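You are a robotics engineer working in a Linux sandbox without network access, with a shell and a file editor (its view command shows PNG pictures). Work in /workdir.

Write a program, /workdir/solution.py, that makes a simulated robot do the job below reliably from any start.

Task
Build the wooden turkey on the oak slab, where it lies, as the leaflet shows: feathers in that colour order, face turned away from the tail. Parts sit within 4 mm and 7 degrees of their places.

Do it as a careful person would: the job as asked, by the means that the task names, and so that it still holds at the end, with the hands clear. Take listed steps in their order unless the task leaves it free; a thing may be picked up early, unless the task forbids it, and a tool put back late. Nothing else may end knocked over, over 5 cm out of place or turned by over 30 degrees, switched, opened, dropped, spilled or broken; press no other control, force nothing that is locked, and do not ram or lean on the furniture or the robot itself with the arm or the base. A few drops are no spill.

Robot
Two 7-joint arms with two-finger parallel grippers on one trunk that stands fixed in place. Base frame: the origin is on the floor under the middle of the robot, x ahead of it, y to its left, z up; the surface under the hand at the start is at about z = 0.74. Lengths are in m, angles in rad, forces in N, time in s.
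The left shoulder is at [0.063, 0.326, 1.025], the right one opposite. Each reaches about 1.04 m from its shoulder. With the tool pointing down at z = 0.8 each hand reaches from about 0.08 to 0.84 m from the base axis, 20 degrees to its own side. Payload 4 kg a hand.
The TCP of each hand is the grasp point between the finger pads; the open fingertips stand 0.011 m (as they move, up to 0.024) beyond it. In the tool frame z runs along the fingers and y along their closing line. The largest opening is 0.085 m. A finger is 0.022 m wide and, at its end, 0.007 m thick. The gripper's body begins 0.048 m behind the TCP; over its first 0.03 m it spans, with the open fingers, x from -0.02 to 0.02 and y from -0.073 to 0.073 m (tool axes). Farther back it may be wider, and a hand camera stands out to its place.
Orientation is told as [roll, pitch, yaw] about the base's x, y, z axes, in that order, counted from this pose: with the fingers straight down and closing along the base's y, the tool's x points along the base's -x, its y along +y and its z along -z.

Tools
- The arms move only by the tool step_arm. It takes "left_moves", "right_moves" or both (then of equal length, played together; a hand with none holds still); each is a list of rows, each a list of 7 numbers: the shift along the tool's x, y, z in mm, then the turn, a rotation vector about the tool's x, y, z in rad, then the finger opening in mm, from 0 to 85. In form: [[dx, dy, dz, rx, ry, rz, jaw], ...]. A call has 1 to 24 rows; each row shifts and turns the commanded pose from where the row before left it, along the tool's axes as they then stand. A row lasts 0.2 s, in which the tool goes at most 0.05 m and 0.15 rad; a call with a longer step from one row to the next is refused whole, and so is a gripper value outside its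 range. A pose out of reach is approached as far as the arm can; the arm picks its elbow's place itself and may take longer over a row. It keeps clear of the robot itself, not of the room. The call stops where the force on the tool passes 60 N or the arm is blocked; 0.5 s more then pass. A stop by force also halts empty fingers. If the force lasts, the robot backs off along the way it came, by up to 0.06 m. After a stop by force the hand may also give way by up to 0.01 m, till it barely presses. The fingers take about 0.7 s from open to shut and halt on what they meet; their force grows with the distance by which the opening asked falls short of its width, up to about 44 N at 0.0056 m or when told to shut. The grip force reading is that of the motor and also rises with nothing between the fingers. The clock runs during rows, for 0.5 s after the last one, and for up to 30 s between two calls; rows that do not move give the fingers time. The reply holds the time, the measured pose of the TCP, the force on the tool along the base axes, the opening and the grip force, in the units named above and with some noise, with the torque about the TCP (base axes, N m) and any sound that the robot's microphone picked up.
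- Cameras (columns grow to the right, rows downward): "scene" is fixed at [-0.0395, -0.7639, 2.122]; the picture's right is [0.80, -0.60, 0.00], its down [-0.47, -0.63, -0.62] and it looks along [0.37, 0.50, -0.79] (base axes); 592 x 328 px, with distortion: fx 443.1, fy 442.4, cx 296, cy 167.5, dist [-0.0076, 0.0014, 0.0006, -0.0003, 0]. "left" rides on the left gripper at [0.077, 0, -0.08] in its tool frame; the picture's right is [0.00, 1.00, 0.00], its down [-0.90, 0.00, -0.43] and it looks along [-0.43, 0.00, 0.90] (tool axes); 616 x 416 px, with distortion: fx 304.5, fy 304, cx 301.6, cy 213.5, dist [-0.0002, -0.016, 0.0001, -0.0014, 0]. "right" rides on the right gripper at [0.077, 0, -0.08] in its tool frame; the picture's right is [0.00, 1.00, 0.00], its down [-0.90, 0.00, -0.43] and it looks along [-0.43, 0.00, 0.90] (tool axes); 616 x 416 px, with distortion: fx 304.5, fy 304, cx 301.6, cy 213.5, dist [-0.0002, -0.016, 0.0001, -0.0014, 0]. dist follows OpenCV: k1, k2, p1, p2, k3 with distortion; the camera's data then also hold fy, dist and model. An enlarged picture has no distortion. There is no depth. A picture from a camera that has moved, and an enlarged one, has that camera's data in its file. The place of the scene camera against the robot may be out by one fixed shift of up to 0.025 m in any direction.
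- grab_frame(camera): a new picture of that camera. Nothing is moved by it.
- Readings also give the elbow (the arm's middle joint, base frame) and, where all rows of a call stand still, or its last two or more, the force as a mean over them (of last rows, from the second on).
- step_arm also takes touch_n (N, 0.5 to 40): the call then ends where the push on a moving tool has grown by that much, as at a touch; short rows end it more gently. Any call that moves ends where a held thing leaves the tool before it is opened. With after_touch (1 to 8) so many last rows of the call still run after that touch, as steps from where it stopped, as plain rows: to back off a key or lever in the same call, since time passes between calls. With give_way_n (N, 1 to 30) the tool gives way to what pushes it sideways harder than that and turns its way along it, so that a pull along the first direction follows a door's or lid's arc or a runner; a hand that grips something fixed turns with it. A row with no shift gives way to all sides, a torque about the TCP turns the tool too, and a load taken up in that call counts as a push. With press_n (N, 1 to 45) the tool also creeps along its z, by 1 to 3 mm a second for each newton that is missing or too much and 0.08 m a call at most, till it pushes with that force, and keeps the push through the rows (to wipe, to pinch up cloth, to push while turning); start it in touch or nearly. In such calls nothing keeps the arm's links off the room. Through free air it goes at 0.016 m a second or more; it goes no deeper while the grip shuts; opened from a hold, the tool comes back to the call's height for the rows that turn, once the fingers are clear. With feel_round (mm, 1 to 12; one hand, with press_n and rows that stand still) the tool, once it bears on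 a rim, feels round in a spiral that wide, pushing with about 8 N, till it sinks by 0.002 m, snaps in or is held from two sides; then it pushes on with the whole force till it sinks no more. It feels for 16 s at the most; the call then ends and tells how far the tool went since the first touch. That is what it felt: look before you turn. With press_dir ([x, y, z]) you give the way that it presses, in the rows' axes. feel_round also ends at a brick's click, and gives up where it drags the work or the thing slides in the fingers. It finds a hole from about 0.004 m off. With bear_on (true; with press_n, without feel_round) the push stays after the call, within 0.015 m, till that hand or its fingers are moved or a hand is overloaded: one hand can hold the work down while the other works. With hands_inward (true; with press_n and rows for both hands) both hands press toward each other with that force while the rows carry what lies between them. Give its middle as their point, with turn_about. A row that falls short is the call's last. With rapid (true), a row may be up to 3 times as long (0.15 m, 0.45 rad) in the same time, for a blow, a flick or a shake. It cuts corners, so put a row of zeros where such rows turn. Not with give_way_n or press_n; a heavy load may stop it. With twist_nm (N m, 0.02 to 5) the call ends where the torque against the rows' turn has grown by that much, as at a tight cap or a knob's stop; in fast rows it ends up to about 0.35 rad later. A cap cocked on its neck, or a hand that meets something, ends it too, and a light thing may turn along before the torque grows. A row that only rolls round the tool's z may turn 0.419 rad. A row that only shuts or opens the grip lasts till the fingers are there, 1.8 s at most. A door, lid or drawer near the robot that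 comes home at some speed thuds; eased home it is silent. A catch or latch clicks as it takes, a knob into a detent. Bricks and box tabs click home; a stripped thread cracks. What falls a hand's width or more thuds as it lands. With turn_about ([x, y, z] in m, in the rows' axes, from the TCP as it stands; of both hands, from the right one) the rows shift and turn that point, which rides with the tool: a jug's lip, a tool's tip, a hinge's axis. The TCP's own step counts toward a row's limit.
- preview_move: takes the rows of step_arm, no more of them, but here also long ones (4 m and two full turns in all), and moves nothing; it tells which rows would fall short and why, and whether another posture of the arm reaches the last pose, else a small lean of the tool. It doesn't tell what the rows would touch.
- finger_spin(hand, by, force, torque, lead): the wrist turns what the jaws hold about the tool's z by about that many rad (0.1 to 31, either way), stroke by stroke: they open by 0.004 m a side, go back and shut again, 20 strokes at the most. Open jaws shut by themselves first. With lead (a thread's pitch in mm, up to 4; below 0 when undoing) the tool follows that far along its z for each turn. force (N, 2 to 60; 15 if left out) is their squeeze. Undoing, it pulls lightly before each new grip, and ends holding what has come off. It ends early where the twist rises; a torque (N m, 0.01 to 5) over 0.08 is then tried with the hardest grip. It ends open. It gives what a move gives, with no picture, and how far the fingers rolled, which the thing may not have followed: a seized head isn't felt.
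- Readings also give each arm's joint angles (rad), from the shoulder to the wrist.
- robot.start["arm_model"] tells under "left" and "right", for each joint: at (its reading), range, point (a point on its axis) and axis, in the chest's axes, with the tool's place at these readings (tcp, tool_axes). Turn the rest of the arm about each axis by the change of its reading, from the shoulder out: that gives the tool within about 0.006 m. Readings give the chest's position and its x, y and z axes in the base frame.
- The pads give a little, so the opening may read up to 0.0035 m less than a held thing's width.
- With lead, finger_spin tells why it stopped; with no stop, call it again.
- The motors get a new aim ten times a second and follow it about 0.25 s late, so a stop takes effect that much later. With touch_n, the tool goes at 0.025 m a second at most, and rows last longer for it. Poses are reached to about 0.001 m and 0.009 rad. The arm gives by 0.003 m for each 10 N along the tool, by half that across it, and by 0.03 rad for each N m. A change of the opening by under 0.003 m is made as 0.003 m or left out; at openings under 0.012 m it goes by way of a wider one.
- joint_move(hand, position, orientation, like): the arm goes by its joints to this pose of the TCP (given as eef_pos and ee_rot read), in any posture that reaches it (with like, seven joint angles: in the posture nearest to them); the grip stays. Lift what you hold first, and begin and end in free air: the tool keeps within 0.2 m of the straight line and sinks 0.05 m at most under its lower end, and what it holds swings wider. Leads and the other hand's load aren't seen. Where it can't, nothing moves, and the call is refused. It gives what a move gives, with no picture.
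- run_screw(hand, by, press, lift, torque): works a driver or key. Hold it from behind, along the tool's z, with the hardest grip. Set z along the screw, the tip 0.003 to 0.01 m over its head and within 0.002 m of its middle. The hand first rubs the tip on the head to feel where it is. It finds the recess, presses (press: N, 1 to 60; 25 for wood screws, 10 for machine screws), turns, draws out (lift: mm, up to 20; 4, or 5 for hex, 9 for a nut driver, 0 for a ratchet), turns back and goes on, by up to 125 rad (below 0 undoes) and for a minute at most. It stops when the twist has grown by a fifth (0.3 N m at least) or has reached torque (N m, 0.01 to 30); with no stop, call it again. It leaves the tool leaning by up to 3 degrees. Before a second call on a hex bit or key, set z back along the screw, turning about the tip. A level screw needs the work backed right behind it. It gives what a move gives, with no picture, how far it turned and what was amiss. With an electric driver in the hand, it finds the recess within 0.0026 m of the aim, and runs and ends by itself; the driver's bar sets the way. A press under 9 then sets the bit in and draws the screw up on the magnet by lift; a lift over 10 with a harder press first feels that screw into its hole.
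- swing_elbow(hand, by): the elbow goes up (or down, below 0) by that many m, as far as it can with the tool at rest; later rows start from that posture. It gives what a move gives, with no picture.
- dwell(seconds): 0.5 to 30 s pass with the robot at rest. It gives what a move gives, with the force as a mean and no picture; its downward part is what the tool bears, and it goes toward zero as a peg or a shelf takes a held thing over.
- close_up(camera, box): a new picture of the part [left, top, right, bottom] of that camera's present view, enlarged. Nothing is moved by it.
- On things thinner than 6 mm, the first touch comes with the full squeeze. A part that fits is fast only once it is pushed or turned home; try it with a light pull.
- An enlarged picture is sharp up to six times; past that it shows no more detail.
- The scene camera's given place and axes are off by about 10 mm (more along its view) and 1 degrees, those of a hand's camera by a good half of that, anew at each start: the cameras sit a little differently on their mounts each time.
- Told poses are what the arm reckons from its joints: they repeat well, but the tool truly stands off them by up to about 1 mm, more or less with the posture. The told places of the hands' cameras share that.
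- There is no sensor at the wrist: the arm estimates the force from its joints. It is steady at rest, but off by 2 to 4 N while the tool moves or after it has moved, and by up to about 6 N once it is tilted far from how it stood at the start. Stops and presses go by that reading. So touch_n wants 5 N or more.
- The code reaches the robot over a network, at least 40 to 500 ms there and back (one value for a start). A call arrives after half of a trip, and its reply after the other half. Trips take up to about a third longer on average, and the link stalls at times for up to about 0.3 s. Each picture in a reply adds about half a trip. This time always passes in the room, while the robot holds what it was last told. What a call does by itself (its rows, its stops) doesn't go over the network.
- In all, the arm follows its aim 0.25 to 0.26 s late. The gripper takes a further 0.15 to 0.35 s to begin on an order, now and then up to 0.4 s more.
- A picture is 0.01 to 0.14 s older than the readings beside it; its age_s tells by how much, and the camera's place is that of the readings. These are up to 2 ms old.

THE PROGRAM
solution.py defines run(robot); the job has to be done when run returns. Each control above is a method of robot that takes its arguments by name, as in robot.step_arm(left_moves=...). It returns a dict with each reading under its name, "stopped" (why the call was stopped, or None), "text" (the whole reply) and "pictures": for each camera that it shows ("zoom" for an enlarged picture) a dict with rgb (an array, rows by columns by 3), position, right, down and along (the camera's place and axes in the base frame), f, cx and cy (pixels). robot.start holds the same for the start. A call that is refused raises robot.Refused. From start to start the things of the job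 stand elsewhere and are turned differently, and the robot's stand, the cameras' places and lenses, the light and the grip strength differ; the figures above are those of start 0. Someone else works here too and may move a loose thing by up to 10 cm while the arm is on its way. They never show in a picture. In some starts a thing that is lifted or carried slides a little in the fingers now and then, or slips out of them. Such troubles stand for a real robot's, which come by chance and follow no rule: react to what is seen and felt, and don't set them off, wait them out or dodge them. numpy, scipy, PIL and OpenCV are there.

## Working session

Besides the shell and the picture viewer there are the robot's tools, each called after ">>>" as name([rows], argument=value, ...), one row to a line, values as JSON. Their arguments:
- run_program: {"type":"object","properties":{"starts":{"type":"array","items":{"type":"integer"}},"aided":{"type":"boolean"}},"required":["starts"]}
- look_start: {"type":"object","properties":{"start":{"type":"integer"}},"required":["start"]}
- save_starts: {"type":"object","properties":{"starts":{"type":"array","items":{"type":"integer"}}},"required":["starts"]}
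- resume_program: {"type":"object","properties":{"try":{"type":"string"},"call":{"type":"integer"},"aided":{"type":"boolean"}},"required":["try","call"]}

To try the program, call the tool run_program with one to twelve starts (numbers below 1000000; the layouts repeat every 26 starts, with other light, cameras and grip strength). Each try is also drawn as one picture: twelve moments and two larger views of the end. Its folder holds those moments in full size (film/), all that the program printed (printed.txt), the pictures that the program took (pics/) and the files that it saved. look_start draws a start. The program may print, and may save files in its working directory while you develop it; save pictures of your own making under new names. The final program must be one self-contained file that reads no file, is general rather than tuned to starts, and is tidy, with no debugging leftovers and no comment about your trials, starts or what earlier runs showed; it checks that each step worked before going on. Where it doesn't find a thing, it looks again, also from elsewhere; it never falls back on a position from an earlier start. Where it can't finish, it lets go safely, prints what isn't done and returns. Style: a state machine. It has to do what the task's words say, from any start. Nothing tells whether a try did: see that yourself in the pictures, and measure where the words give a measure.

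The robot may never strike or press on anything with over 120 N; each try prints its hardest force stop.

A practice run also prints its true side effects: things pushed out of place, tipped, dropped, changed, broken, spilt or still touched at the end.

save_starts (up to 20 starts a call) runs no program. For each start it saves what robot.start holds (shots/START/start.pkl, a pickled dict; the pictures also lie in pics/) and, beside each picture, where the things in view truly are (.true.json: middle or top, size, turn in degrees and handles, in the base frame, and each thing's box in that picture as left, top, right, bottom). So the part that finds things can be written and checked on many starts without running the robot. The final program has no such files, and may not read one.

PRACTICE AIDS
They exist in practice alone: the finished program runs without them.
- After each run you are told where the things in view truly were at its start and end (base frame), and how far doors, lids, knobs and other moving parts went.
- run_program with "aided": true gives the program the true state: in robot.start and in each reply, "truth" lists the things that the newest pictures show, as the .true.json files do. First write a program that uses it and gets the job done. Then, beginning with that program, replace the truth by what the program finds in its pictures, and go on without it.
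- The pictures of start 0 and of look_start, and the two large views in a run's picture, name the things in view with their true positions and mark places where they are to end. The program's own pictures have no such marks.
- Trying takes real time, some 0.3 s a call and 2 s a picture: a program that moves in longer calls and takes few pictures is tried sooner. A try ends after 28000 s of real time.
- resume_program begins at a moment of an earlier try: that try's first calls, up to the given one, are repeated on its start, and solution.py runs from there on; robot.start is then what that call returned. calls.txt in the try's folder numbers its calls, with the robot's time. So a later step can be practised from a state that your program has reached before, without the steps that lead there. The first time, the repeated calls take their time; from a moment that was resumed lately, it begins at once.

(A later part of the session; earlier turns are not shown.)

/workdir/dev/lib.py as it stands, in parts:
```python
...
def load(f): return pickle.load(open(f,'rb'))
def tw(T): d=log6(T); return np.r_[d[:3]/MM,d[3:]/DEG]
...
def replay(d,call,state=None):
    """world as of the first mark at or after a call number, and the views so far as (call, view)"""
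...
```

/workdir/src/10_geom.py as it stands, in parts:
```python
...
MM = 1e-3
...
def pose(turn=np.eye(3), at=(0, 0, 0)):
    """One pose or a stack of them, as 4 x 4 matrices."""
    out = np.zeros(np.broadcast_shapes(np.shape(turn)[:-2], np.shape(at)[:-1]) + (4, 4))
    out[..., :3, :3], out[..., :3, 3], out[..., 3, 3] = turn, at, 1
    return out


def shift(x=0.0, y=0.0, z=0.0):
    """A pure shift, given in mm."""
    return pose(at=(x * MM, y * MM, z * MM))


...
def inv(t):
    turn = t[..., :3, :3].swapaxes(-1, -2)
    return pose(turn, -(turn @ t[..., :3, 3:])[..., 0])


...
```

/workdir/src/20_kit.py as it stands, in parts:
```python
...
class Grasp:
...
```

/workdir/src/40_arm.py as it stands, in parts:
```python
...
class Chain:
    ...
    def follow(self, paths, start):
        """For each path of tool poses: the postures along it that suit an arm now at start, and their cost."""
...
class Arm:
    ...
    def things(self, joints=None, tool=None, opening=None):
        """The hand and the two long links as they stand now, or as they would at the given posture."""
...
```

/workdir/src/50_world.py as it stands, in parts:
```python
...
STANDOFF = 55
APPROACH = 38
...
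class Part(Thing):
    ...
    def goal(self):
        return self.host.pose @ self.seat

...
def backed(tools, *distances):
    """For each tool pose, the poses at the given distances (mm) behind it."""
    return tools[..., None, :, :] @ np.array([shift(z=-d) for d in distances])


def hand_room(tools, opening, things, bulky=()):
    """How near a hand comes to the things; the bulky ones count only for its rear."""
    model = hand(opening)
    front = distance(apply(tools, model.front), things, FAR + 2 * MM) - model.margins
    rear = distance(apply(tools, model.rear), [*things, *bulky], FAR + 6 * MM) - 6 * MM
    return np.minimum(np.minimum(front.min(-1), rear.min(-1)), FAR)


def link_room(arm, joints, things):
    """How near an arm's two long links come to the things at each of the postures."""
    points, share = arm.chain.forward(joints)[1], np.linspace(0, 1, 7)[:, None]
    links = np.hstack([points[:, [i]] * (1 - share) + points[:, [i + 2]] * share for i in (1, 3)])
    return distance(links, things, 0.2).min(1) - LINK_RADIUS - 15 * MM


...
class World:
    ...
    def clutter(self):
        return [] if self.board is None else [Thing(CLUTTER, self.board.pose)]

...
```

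```bash
cd /workdir; for r in 024_start119 024_start125 022_start109 024_start120 024_start121; do echo == $r; sed -n '/INSERT head/,$p' runs/$r/trace.txt | grep -v "hold \[" | grep "joint\|push 2\|push 1\|place\|INSERT\|RELEASE" | cut -c1-200; done
```

```text
== 024_start119
[595|1083s] INSERT head
   push 20.0 None tip [  0.15   0.29 -17.82] F [ 1.73 -0.42  4.39]
   joint[602] [0.84 0.89] tip [  0.08   0.2  -17.9 ] rot [ 0.4   0.14 -0.15] part [-0.37 -0.12  0.1   0.08  0.04 -0.14] host [-0.18 -0.03  0.18]
[602|1094s] RELEASE head
   joint[607] [0.86 0.89] tip [  0.32   0.29 -17.81] rot [ 0.52 -1.93  0.1 ] part [-0.02 -0.16 -0.68  0.09 -2.08  0.35] host [ 0.12 -0.32 -0.19]
   place left dir [ 0.06  0.01 -1.  ] watch [ 0.75  0.6  -0.27]
   joint[621] [0.88 0.87] tip [ 1.63  1.64 37.92] rot [ 0.49 -0.87 -0.  ] part [-0.01 -0.19 -0.    0.21 -0.55 -0.  ] host [-1.72 -1.65 -0.25]
   joint[625] [0.86 0.86] tip [-0.2   0.17  8.59] rot [ 0.06  0.08 -0.  ] part [ 0.26  0.4   0.47  0.16 -0.31 -0.  ] host [0.18 0.48 0.35]
   joint[629] [0.87 0.87] tip [ 1.34 -0.11  3.85] rot [ 0.03 -0.36  0.  ] part [ 0.   -0.09 -0.76  0.23  0.31 -0.  ] host [-0.18  0.05  0.03]
[629|1170s] INSERT hat
   push 13.5 None tip [ -0.07  -0.04 -12.41] F [ 0.28 -0.39  4.19]
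   joint[636] [0.86 0.85] tip [  0.12  -0.1  -12.05] rot [-0.24  0.51  0.  ] part [ 0.05 -0.12  0.41 -0.17 -0.03  0.  ] host [ 0.31 -0.19  0.04]
[636|1184s] RELEASE hat
   joint[643] [0.94 0.87] tip [  0.05  -0.13 -11.99] rot [ 0.22  0.35 -0.  ] part [-2.5  -0.23 -0.02  0.57 -0.18  0.  ] host [-1.27 -1.16  0.93]
== 024_start125
[548|1048s] INSERT head
   push 20.0 None tip [  0.49   0.44 -17.79] F [-1.68 -0.    4.91]
   joint[556] [0.9  0.92] tip [  0.62   0.41 -18.01] rot [ 0.08 -0.48  0.11] part [ 0.1   0.21  0.08  0.15 -0.08  0.11] host [-0.02  0.19  0.3 ]
[556|1060s] RELEASE head
   joint[561] [0.9  0.94] tip [  0.47   0.14 -17.9 ] rot [-0.26 -2.45  0.03] part [-0.   -0.48 -0.86 -0.17 -1.91 -0.1 ] host [-0.03  0.04 -0.47]
   place left dir [ 0.18 -0.21 -0.96] watch [ 0.75  0.6  -0.27]
   joint[575] [0.91 0.89] tip [ 0.32  1.63 38.3 ] rot [0.91 0.14 0.  ] part [ 0.18  0.01  0.48  1.15 -0.03 -0.  ] host [-0.25 -1.53 -0.02]
   joint[579] [0.89 0.88] tip [-0.27 -0.3   9.46] rot [-0.08 -0.23  0.  ] part [ 0.3  -0.18  0.77 -0.05 -0.12  0.  ] host [ 0.1  -0.18  0.3 ]
   joint[583] [0.88 0.87] tip [-0.9  -0.17  3.98] rot [ 0.14  0.17 -0.  ] part [-0.16 -0.22 -0.39  0.08  0.07  0.  ] host [-0.02 -0.07  0.27]
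[583|1131s] INSERT hat
   push 13.5 None tip [  0.82  -0.89 -12.17] F [0.02 1.61 5.3 ]
   joint[593] [0.88 0.86] tip [  0.42  -0.18 -12.01] rot [-0.58 -0.02  0.  ] part [ 0.22  0.48 -0.27 -0.05  0.02  0.  ] host [ 0.92  0.37 -0.43]
[593|1149s] RELEASE hat
   joint[599] [0.92 0.86] tip [ -0.24  -0.83 -11.48] rot [-0.19 -0.11 -0.  ] part [-3.05  0.92 -0.41 -0.16 -0.12  0.  ] host [ 1.   -1.11  0.08]
== 022_start109
[534|1040s] INSERT head
   push 20.0 None tip [  0.24  -0.05 -18.  ] F [0.31 0.89 1.8 ]
   joint[546] [0.86 0.9 ] tip [  0.38  -0.24 -18.08] rot [ 0.14 -0.33  0.15] part [-0.44  0.96 -0.04  0.15  0.01  0.07] host [-0.61  1.19  0.05]
[546|1058s] RELEASE head
   joint[551] [0.85 0.91] tip [  0.41  -0.26 -17.92] rot [ 0.3  -2.1  -0.12] part [ 0.25 -0.2   0.04  0.38 -1.8  -0.22] host [ 0.16 -0.27 -0.12]
   place left dir [ 0.05  0.01 -1.  ] watch [-0.4   0.87 -0.29]
   joint[564] [0.92 0.87] tip [ 0.25 -0.02 38.1 ] rot [ 0.19 -0.78 -0.  ] part [ 0.08  0.04  0.18  0.19 -0.53 -0.  ] host [-0.58  0.08 -0.33]
   joint[568] [0.88 0.87] tip [-0.02  0.11  9.28] rot [-0.15 -0.2   0.  ] part [ 0.07 -0.71  0.23 -0.07 -0.38 -0.  ] host [-0.02 -0.03 -0.09]
   joint[572] [0.87 0.89] tip [1.05 0.31 3.51] rot [ 0.4   0.34 -0.  ] part [ 0.51  0.55 -0.12  0.11  0.06 -0.  ] host [0.06 0.14 0.12]
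[572|1141s] INSERT hat
   push 13.5 None tip [  0.51  -0.38 -11.76] F [0.92 0.51 3.27]
   joint[577] [0.88 0.87] tip [  0.27  -0.32 -12.13] rot [-0.04 -0.28 -0.  ] part [-0.34 -0.12 -0.45 -0.    0.12 -0.  ] host [-0.12 -0.14 -0.08]
[577|1155s] RELEASE hat
   joint[584] [0.91 0.88] tip [  0.3   -0.31 -12.11] rot [-0.16 -0.19  0.  ] part [-2.56 -0.1   0.77 -0.08 -0.2  -0.  ] host [-0.27 -0.28  1.02]
== 024_start120
[511|908s] INSERT head
   push 20.0 None tip [  0.48   0.21 -17.71] F [-1.48 -0.81  2.81]
   joint[517] [0.88 0.87] tip [  0.25   0.14 -18.07] rot [-0.01 -0.24  0.05] part [-0.32 -0.15  0.1  -0.05 -0.08  0.2 ] host [-0.17 -0.41  0.47]
[517|915s] RELEASE head
   joint[522] [0.91 0.87] tip [  0.27   0.04 -17.99] rot [ 0.69 -1.85 -0.12] part [ 0.11  0.27 -0.34  0.56 -1.69 -0.07] host [ 0.31  0.17 -0.33]
   place left dir [ 0.21  0.17 -0.96] watch [-0.41  0.87 -0.29]
   joint[536] [0.89 0.91] tip [-0.17 -2.55 38.36] rot [-0.17  0.12  0.  ] part [-0.43 -0.02  0.21 -0.26  0.21 -0.  ] host [-0.29  2.19  0.03]
   joint[540] [0.89 0.9 ] tip [0.05 0.03 9.03] rot [-0.38 -0.07  0.  ] part [ 0.17  0.09  0.14 -0.04 -0.28 -0.  ] host [0.02 0.16 0.25]
   joint[544] [0.89 0.92] tip [-0.4  -0.39  3.66] rot [ 0.18  0.17 -0.  ] part [ 0.2  -0.1   0.24 -0.09  0.11 -0.  ] host [ 0.19 -0.33  0.34]
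[544|984s] INSERT hat
   push 13.5 None tip [  0.18   0.79 -11.86] F [-0.47  1.21  3.02]
   joint[558] [0.89 0.91] tip [ -0.39   0.6  -12.17] rot [ 0.25 -0.69 -0.  ] part [-0.08 -0.25 -0.38  0.21 -0.1  -0.  ] host [-0.26  0.12 -0.07]
[558|1000s] RELEASE hat
   joint[565] [0.92 0.91] tip [  0.24   0.42 -12.02] rot [ 0.36 -0.52  0.  ] part [-1.83 -0.31  0.29  0.05 -0.35  0.  ] host [-0.15  2.22  1.73]
== 024_start121
[500|976s] INSERT head
   push 20.0 None tip [  0.19   0.33 -17.89] F [0.72 1.   2.2 ]
   joint[506] [0.9  0.88] tip [  0.37   0.5  -18.  ] rot [ 0.3  -0.46 -0.2 ] part [ 0.48  0.05  0.18  0.19 -0.   -0.22] host [0.07 0.27 0.29]
[506|987s] RELEASE head
   joint[511] [0.88 0.89] tip [  0.58   0.13 -17.75] rot [-0.06 -2.34 -0.06] part [ 0.37 -0.07 -0.29 -0.37 -2.01  0.15] host [ 0.25  0.34 -0.54]
   place left dir [ 0.26  0.06 -0.96] watch [-0.11  0.99 -0.13]
   joint[523] [0.85 0.85] tip [-0.43  1.48 38.07] rot [-0.33  1.07  0.  ] part [-0.16 -0.23  0.99  0.03  1.24 -0.  ] host [-0.21  0.01  0.03]
   joint[527] [0.82 0.86] tip [0.45 0.3  8.22] rot [-0.41  0.42 -0.  ] part [-0.17  0.2  -0.31 -0.08  0.16  0.  ] host [-0.02 -0.03 -0.12]
   joint[531] [0.86 0.86] tip [0.57 0.5  3.38] rot [ 0.12 -0.5   0.  ] part [ 0.21  0.12  0.17 -0.08  0.07 -0.  ] host [ 0.14 -0.28  0.61]
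[531|1057s] INSERT hat
   push 13.5 None tip [  0.13  -0.27 -12.28] F [ 0.56 -0.39  1.18]
   joint[539] [0.88 0.84] tip [ -0.22  -0.05 -12.31] rot [ 0.12 -0.03 -0.  ] part [-0.04  0.09 -0.09 -0.03 -0.08  0.  ] host [ 0.08 -0.41 -0.07]
[539|1071s] RELEASE hat
   joint[547] [0.89 0.83] tip [ -0.28  -0.67 -11.96] rot [ 0.98 -0.36  0.  ] part [ 0.76  0.52  0.18  0.1   1.97 -0.  ] host [ 0.48 -0.19  0.96]
```

```bash
cd /workdir; sed -n '/PICK body/,/PICK pumpkin/p' runs/024_start117/trace.txt | cut -c1-170 | head -70; grep -B8 -A3 TROUBLE runs/024_start125/trace.txt | cut -c1-170 | grep -v "hold \["
```

```text
[345|592s] PICK body
   take right w84 c2.3 at[-7.    5.04 71.81] z[ 0.   -0.26 -0.97] dir [-0.08  0.25 -0.97] corr [ 0.07  0.58 -0.16 -0.37  0.27  0.1 ] open 108
     opening 83.6 F [-2.3 -2.  -0.2] err [ 0.46  0.39 -0.39 -0.1  -0.08  0.15]
[353|609s] DECIDE body
   hold [0.858276790299084] 0.89 moved(tool axes) [ 0.94  0.91 -1.26  0.2  -0.28  0.29]
[354|609s] HAND_OVER body
   hold [0.8638536353056627] 0.9 moved(tool axes) [ 0.26  0.21 -0.81 -0.11  0.06  0.02]
   take left w36 c1.7 at[ -0.   -13.81  29.07] z[0.   0.5  0.87] dir [ 0.16 -0.98  0.11] corr [ 1.44 -0.28  1.48  0.01 -0.48  0.09] open 56
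     opening 36.0 F [-1.3 -1.   0.1] err [ 0.26 -0.01 -0.95  0.07 -0.04  0.04]
[366|642s] DECIDE body
   hold [0.9024475757042241] 0.92 moved(tool axes) [ 0.41  0.05 -0.14  0.43 -0.18  0.24]
[367|642s] HAND_OVER body
   hold [0.8937909955590249] 0.92 moved(tool axes) [ 0.75 -0.62 -1.59 -0.05  0.05 -0.38]
   take right w84 c2.0 at[-7.    0.   72.47] z[ 0.  0. -1.] dir [-0.08  0.81 -0.58] corr [-0.92  0.61  0.87  0.13 -0.33  0.13] open 104
     opening 83.1 F [ 0.7 -0.2  1. ] err [-0.04 -0.48 -0.93 -0.16  0.08 -0.16]
[377|656s] DECIDE body
   hold [0.870225498658771] 0.9 moved(tool axes) [ 0.23  0.12 -0.71  0.19 -0.29 -0.06]
[378|656s] HAND_OVER body
   hold [0.8449325202167371] 0.88 moved(tool axes) [ 2.14 -0.45 -2.45  0.11  0.01 -0.33]
   take left w36 c1.8 at[ 0.    7.15 26.31] z[ 0.   -0.26  0.97] dir [ 0.   -1.    0.03] corr [-0.54 -4.3   3.07 -0.27 -0.22  0.45] open 56
     opening 36.0 F [-1.1 -0.7  1.3] err [-0.05  0.69  0.22 -0.12 -0.11  0.13]
[389|680s] DECIDE body
   hold [0.9071329398538756] 0.93 moved(tool axes) [ 0.34  0.26 -0.5   0.09 -0.47  0.24]
[390|680s] HAND_OVER body
   hold [0.8817700341140693] 0.91 moved(tool axes) [-1.34  0.45 -1.7  -0.24  0.32 -0.38]
   take right w84 c2.0 at[-7.    0.   72.47] z[ 0.  0. -1.] dir [0.24 0.97 0.09] corr [-0.95  1.77  0.1  -0.11  0.37  0.5 ] open 104
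     opening 82.8 F [ 2.2 -4.2 -0.4] err [-0.11 -1.21 -0.77  0.34 -0.16 -0.11]
[400|695s] DECIDE body
   hold [0.8382648828687743] 0.87 moved(tool axes) [ 0.03  0.07 -0.18 -0.6  -0.32 -0.08]
[401|695s] HAND_OVER body
   park left
   hold [0.8644416218628466] 0.9 moved(tool axes) [ 0.04 -1.28 -0.67 -0.01 -0.    0.17]
   take left w36 c1.8 at[-0.   -7.15 26.31] z[0.   0.26 0.97] dir [ 0.19 -0.98  0.07] corr [ 0.29 -0.73  0.98 -0.08 -0.09 -0.13] open 56
     opening 36.0 F [-2.5 -0.5  1.9] err [ 0.34 -0.28 -0.48 -0.01  0.04 -0.27]
[414|730s] DECIDE body
   hold [0.8952779842204677] 0.91 moved(tool axes) [-0.01 -0.07  0.77  0.19 -0.34  0.21]
[415|730s] HAND_OVER body
   hold [0.8957799072709044] 0.92 moved(tool axes) [ 0.35 -1.11 -2.32 -0.17  0.43 -0.4 ]
   take right w84 c2.0 at[-7.    0.   72.47] z[ 0.  0. -1.] dir [-0.12  0.94 -0.31] corr [-1.29  1.15  1.79  0.57  0.05  0.28] open 104
     opening 83.1 F [0.5 0.8 1.3] err [-0.05 -0.41 -0.7   0.1   0.4  -0.16]
[425|744s] DECIDE body
  TROUBLE DECIDE the body gets no nearer to its place
[425|744s] RECOVER body
[425|744s] DECIDE body
   hold [0.8718314548243639] 0.9 moved(tool axes) [ 0.01  0.14 -0.47  0.19 -0.06  0.08]
[426|744s] HAND_OVER body
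   park left
   hold [0.8722604825841698] 0.9 moved(tool axes) [ 1.79 -0.35 -2.27  0.32 -0.09 -0.31]
   take left w36 c1.8 at[ 0.    7.15 26.31] z[ 0.   -0.26  0.97] dir [-0.01 -1.   -0.  ] corr [-0.41 -1.86  1.82  0.16 -0.12  0.33] open 56
     opening 36.0 F [-1.9  0.   1.5] err [-0.04  0.44 -0.91  0.03  0.44  0.05]
[439|783s] DECIDE body
   hold [0.8965102087450488] 0.92 moved(tool axes) [ 0.24 -0.12 -0.85 -0.01 -0.86  0.14]
[440|783s] HAND_OVER body
   hold [0.9129342792173079] 0.93 moved(tool axes) [ 0.41  0.3  -1.53 -0.58  0.92 -0.47]
   take right w84 c2.0 at[ 7.   -0.   72.47] z[ 0.  0. -1.] dir [ 0.02  0.88 -0.48] corr [ 0.15  1.08  2.65  1.04 -0.71  0.34] open 104
     opening 83.6 F [-0.1 -0.5  0.7] err [ 0.11  0.16 -0.25  0.11 -0.29 -0.23]
[450|802s] DECIDE body
   hold [0.8799302068805476] 0.91 moved(tool axes) [ 0.38  0.39 -0.06  0.16 -0.31  0.08]
[451|802s] CARRY body
   park left
   place right dir [-0.  0. -1.] watch [ 0.28 -0.91 -0.31]
[454|817s] AIM body
   hold [0.8725134814039497, 0.9266114254418226] 0.9 moved(tool axes) [ 2.73  1.05 -0.52  1.   -0.14 -0.13]
   joint[456] [0.87 0.93] tip [-2.    0.32 38.91] rot [-0.98  0.17 -0.15] part [-2.55 -0.22  0.54 -1.   -0.14  0.13] host [-0.86  0.34 -0.39]
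   hold [0.8780460657691695, 0.9175892990189012] 0.91 moved(tool axes) [-0.3  -0.36  0.49 -0.1   0.28 -0.1 ]
   joint[460] [0.88 0.92] tip [-0.45  0.13  8.87] rot [-0.11  0.2   0.32] part [-0.05 -0.21 -0.52  0.1   0.28  0.1 ] host [ 0.16 -0.16 -0.13]
   hold [0.8816997138122676, 0.9233029193081347] 0.91 moved(tool axes) [-0.06  0.5   0.17 -0.33  0.06  0.07]
   joint[464] [0.88 0.92] tip [-0.21  0.85  3.96] rot [ 0.42  0.08 -0.18] part [-0.02  0.91 -0.16  0.33  0.07 -0.07] host [-0.16  0.08  0.14]
[464|824s] INSERT body
   before push: tip [0.17 0.09 1.84]
[42|108s] PICK tail
   take right w20 c0.3 at[  0.   -26.46 102.53] z[ 0.    0.5  -0.87] dir [ 0.    0.5  -0.87] corr [ 1.23  1.36 -0.19 -0.01 -0.01  0.02] open 44
     opening 19.9 F [ 0.5 -1.4  2.2] err [ 0.42  0.2  -0.94 -0.1  -0.09 -0.23]
[50|129s] DECIDE tail
[51|129s] CARRY tail
   park left
   park left
  TROUBLE CARRY no free way for the right arm
[53|141s] RECOVER tail
[54|145s] DECIDE tail
[55|145s] CARRY tail
  TROUBLE CARRY the right arm refused a move: it found no way there; nothing moved
[60|158s] RECOVER tail
[60|158s] DECIDE tail
```

```bash
cd /workdir/dev; cat > why.py <<'E'
from lib import *
d=sys.argv[1]
for c in map(int,sys.argv[2:]):
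    w,V,S=replay(d,c,'HAND_OVER'); p=w.parts[S['part']]; arm=next(a for a in w.arms if a.load)
    g=Grasp(inv(arm.hold),arm.grasp.width,arm.grasp.cost); things=w.things(p)
    print(c,arm.side,'grasp',g.tool[:3,3]/MM,g.tool[:3,2],'planned',arm.grasp.tool[:3,3]/MM, 'dev',tw(inv(arm.grasp.tool)@g.tool))
    for name,gg in (('held',g),('ideal',arm.grasp)):
      for turn in p.kind.turns:
        tool=p.goal@turn@gg.tool; out=pose(at=p.goal[:3,2]*(p.kind.travel+APPROACH)*MM)
        path=np.array([[tool@shift(z=-STANDOFF),tool,out@tool]]); j,cost=arm.chain.follow(path[:,::-1],arm.joints)
        print('   ',name,'ik',cost,'room',hand_room(path[0],gg.width,things,w.clutter())/MM, 'open',hand_room(backed(tool,0,18,36,55),gg.width+14,things)/MM,'link',link_room(arm,j[0],things)/MM,j[0,1])
E
../py why.py 024_start117 354 378 401 426; python3 - <<'E'
import pickle
for d in ['017_start50','017_start46','017_start47','017_start49','017_start51','017_start54','017_start57','017_start58','017_start69','017_start70']:
    f=open(f'/workdir/runs/{d}/log.pkl','rb'); T={}
    while True:
        try: n,kw,r=pickle.load(f)
        except EOFError: break
        for t in r.get('truth') or []: T[t['name']]=t
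    print(d,[T[k]['centre'] for k in ('oak slab','turkey body','turkey head','turkey hat')])
print(T['turkey hat'])
E
```

```text
354 right grasp [-6.52  4.32 71.09] [-0.   -0.25 -0.97] planned [-7.    5.04 71.81] dev [-0.48 -0.51  0.88 -0.3   0.2  -0.13]
    held ik [3.57] room [3.69 1.33 0.93] open [1.33 1.17 1.44 3.69] link [51.3  54.98 52.36] [0.72 1.06 0.   0.82 0.19 1.43 2.38]
    held ik [1.57] room [ 0.82 -8.76 -0.8 ] open [-8.76 -7.47 -1.7   0.82] link [78.23 73.72 81.97] [ 0.49  0.85  0.    1.29 -0.29  0.9  -0.32]
    ideal ik [3.56] room [4.65 2.23 1.7 ] open [2.23 2.14 2.34 4.65] link [50.91 54.55 51.93] [0.72 1.06 0.   0.82 0.2  1.44 2.38]
    ideal ik [1.57] room [ 1.73 -8.22 -0.  ] open [-8.22 -7.56 -0.78  1.73] link [78.84 74.38 82.64] [ 0.48  0.85  0.    1.29 -0.3   0.9  -0.31]
378 right grasp [-6.89 -0.95 73.16] [-0.01  0.01 -1.  ] planned [-7.    0.   72.47] dev [-0.11 -0.95 -0.69 -0.45  0.36 -0.19]
    held ik [2.69] room [0.78 0.38 1.13] open [0.38 0.73 0.74 0.78] link [56.81 52.45 56.92] [ 0.61  0.91  0.    1.12 -0.01  1.11  2.54]
    held ik [2.7] room [-0.89 -8.77 -0.54] open [-8.77 -8.67 -1.44 -0.89] link [54.34 54.83 54.23] [ 0.61  0.94  0.    1.06  0.01  1.15 -0.61]
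    ideal ik [2.68] room [1.74 1.78 1.74] open [1.78 1.67 1.75 1.74] link [55.86 51.45 55.86] [ 0.62  0.91  0.    1.12 -0.    1.11  2.52]
    ideal ik [2.68] room [-0.02 -8.88 -0.02] open [-8.88 -8.51 -2.62 -0.02] link [55.2  55.43 55.2 ] [ 0.6   0.94  0.    1.06 -0.    1.15 -0.61]
401 right grasp [-6.44 -1.7  73.69] [-0.   -0.01 -1.  ] planned [-7.    0.   72.47] dev [-0.56 -1.7  -1.22  0.84  0.23 -0.04]
    held ik [3.23] room [0.61 1.19 0.84] open [1.19 0.57 0.6  0.61] link [55.03 51.85 54.78] [0.62 0.92 0.   1.1  0.01 1.14 2.52]
    held ik [2.97] room [-1.   -8.62 -0.78] open [-8.62 -8.49 -1.65 -1.  ] link [56.2  54.7  56.45] [ 0.6   0.93  0.    1.07 -0.01  1.13 -0.6 ]
    ideal ik [3.24] room [1.74 1.78 1.74] open [1.78 1.67 1.75 1.74] link [55.86 51.45 55.86] [ 0.62  0.91  0.    1.12 -0.    1.11  2.52]
    ideal ik [2.98] room [-0.02 -8.88 -0.02] open [-8.88 -8.51 -2.62 -0.02] link [55.2  55.43 55.2 ] [ 0.6   0.94  0.    1.06 -0.    1.15 -0.61]
426 right grasp [-6.87 -0.84 72.85] [-0.01  0.   -1.  ] planned [-7.    0.   72.47] dev [-0.13 -0.84 -0.38 -0.2   0.47 -0.32]
    held ik [2.36] room [0.53 0.95 0.99] open [0.95 0.46 0.44 0.53] link [56.34 52.1  56.37] [ 0.61  0.91  0.    1.11 -0.01  1.12  2.54]
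    held ik [2.87] room [-1.15 -8.49 -0.69] open [-8.49 -8.42 -1.66 -1.15] link [54.78 54.64 54.74] [ 0.61  0.93  0.    1.06  0.01  1.14 -0.61]
    ideal ik [2.34] room [1.74 1.78 1.74] open [1.78 1.67 1.75 1.74] link [55.86 51.45 55.86] [ 0.62  0.91  0.    1.12 -0.    1.11  2.52]
    ideal ik [2.87] room [-0.02 -8.88 -0.02] open [-8.88 -8.51 -2.62 -0.02] link [55.2  55.43 55.2 ] [ 0.6   0.94  0.    1.06 -0.    1.15 -0.61]
017_start50 [[0.59, 0.075, 0.771], [0.569, 0.075, 0.811], [0.561, 0.075, 0.882], [0.565, 0.075, 0.927]]
017_start46 [[0.59, -0.025, 0.771], [0.568, -0.025, 0.811], [0.562, -0.025, 0.882], [0.568, -0.025, 0.927]]
017_start47 [[0.59, 0.026, 0.771], [0.568, 0.025, 0.811], [0.56, 0.026, 0.882], [0.565, 0.026, 0.927]]
017_start49 [[0.59, 0.126, 0.771], [0.568, 0.126, 0.811], [0.562, 0.125, 0.882], [0.568, 0.125, 0.927]]
017_start51 [[0.59, 0.075, 0.771], [0.568, 0.075, 0.811], [0.562, 0.076, 0.882], [0.568, 0.075, 0.927]]
017_start54 [[0.64, 0.125, 0.771], [0.618, 0.125, 0.811], [0.61, 0.125, 0.882], [0.615, 0.125, 0.927]]
017_start57 [[0.59, 0.025, 0.771], [0.568, 0.025, 0.811], [0.562, 0.025, 0.882], [0.568, 0.025, 0.927]]
017_start58 [[0.64, 0.125, 0.771], [0.618, 0.125, 0.811], [0.612, 0.124, 0.882], [0.619, 0.124, 0.927]]
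017_start69 [[0.59, 0.025, 0.771], [0.568, 0.025, 0.811], [0.561, 0.025, 0.882], [0.568, 0.025, 0.927]]
017_start70 [[0.59, 0.076, 0.771], [0.569, 0.076, 0.811], [0.561, 0.076, 0.882], [0.565, 0.076, 0.927]]
{'name': 'turkey hat', 'centre': [0.565, 0.076, 0.927], 'size': [0.042, 0.04, 0.028], 'yaw': -92.0, 'tilt': 2, 'foot_top_z': [0.912, 0.942]}
```

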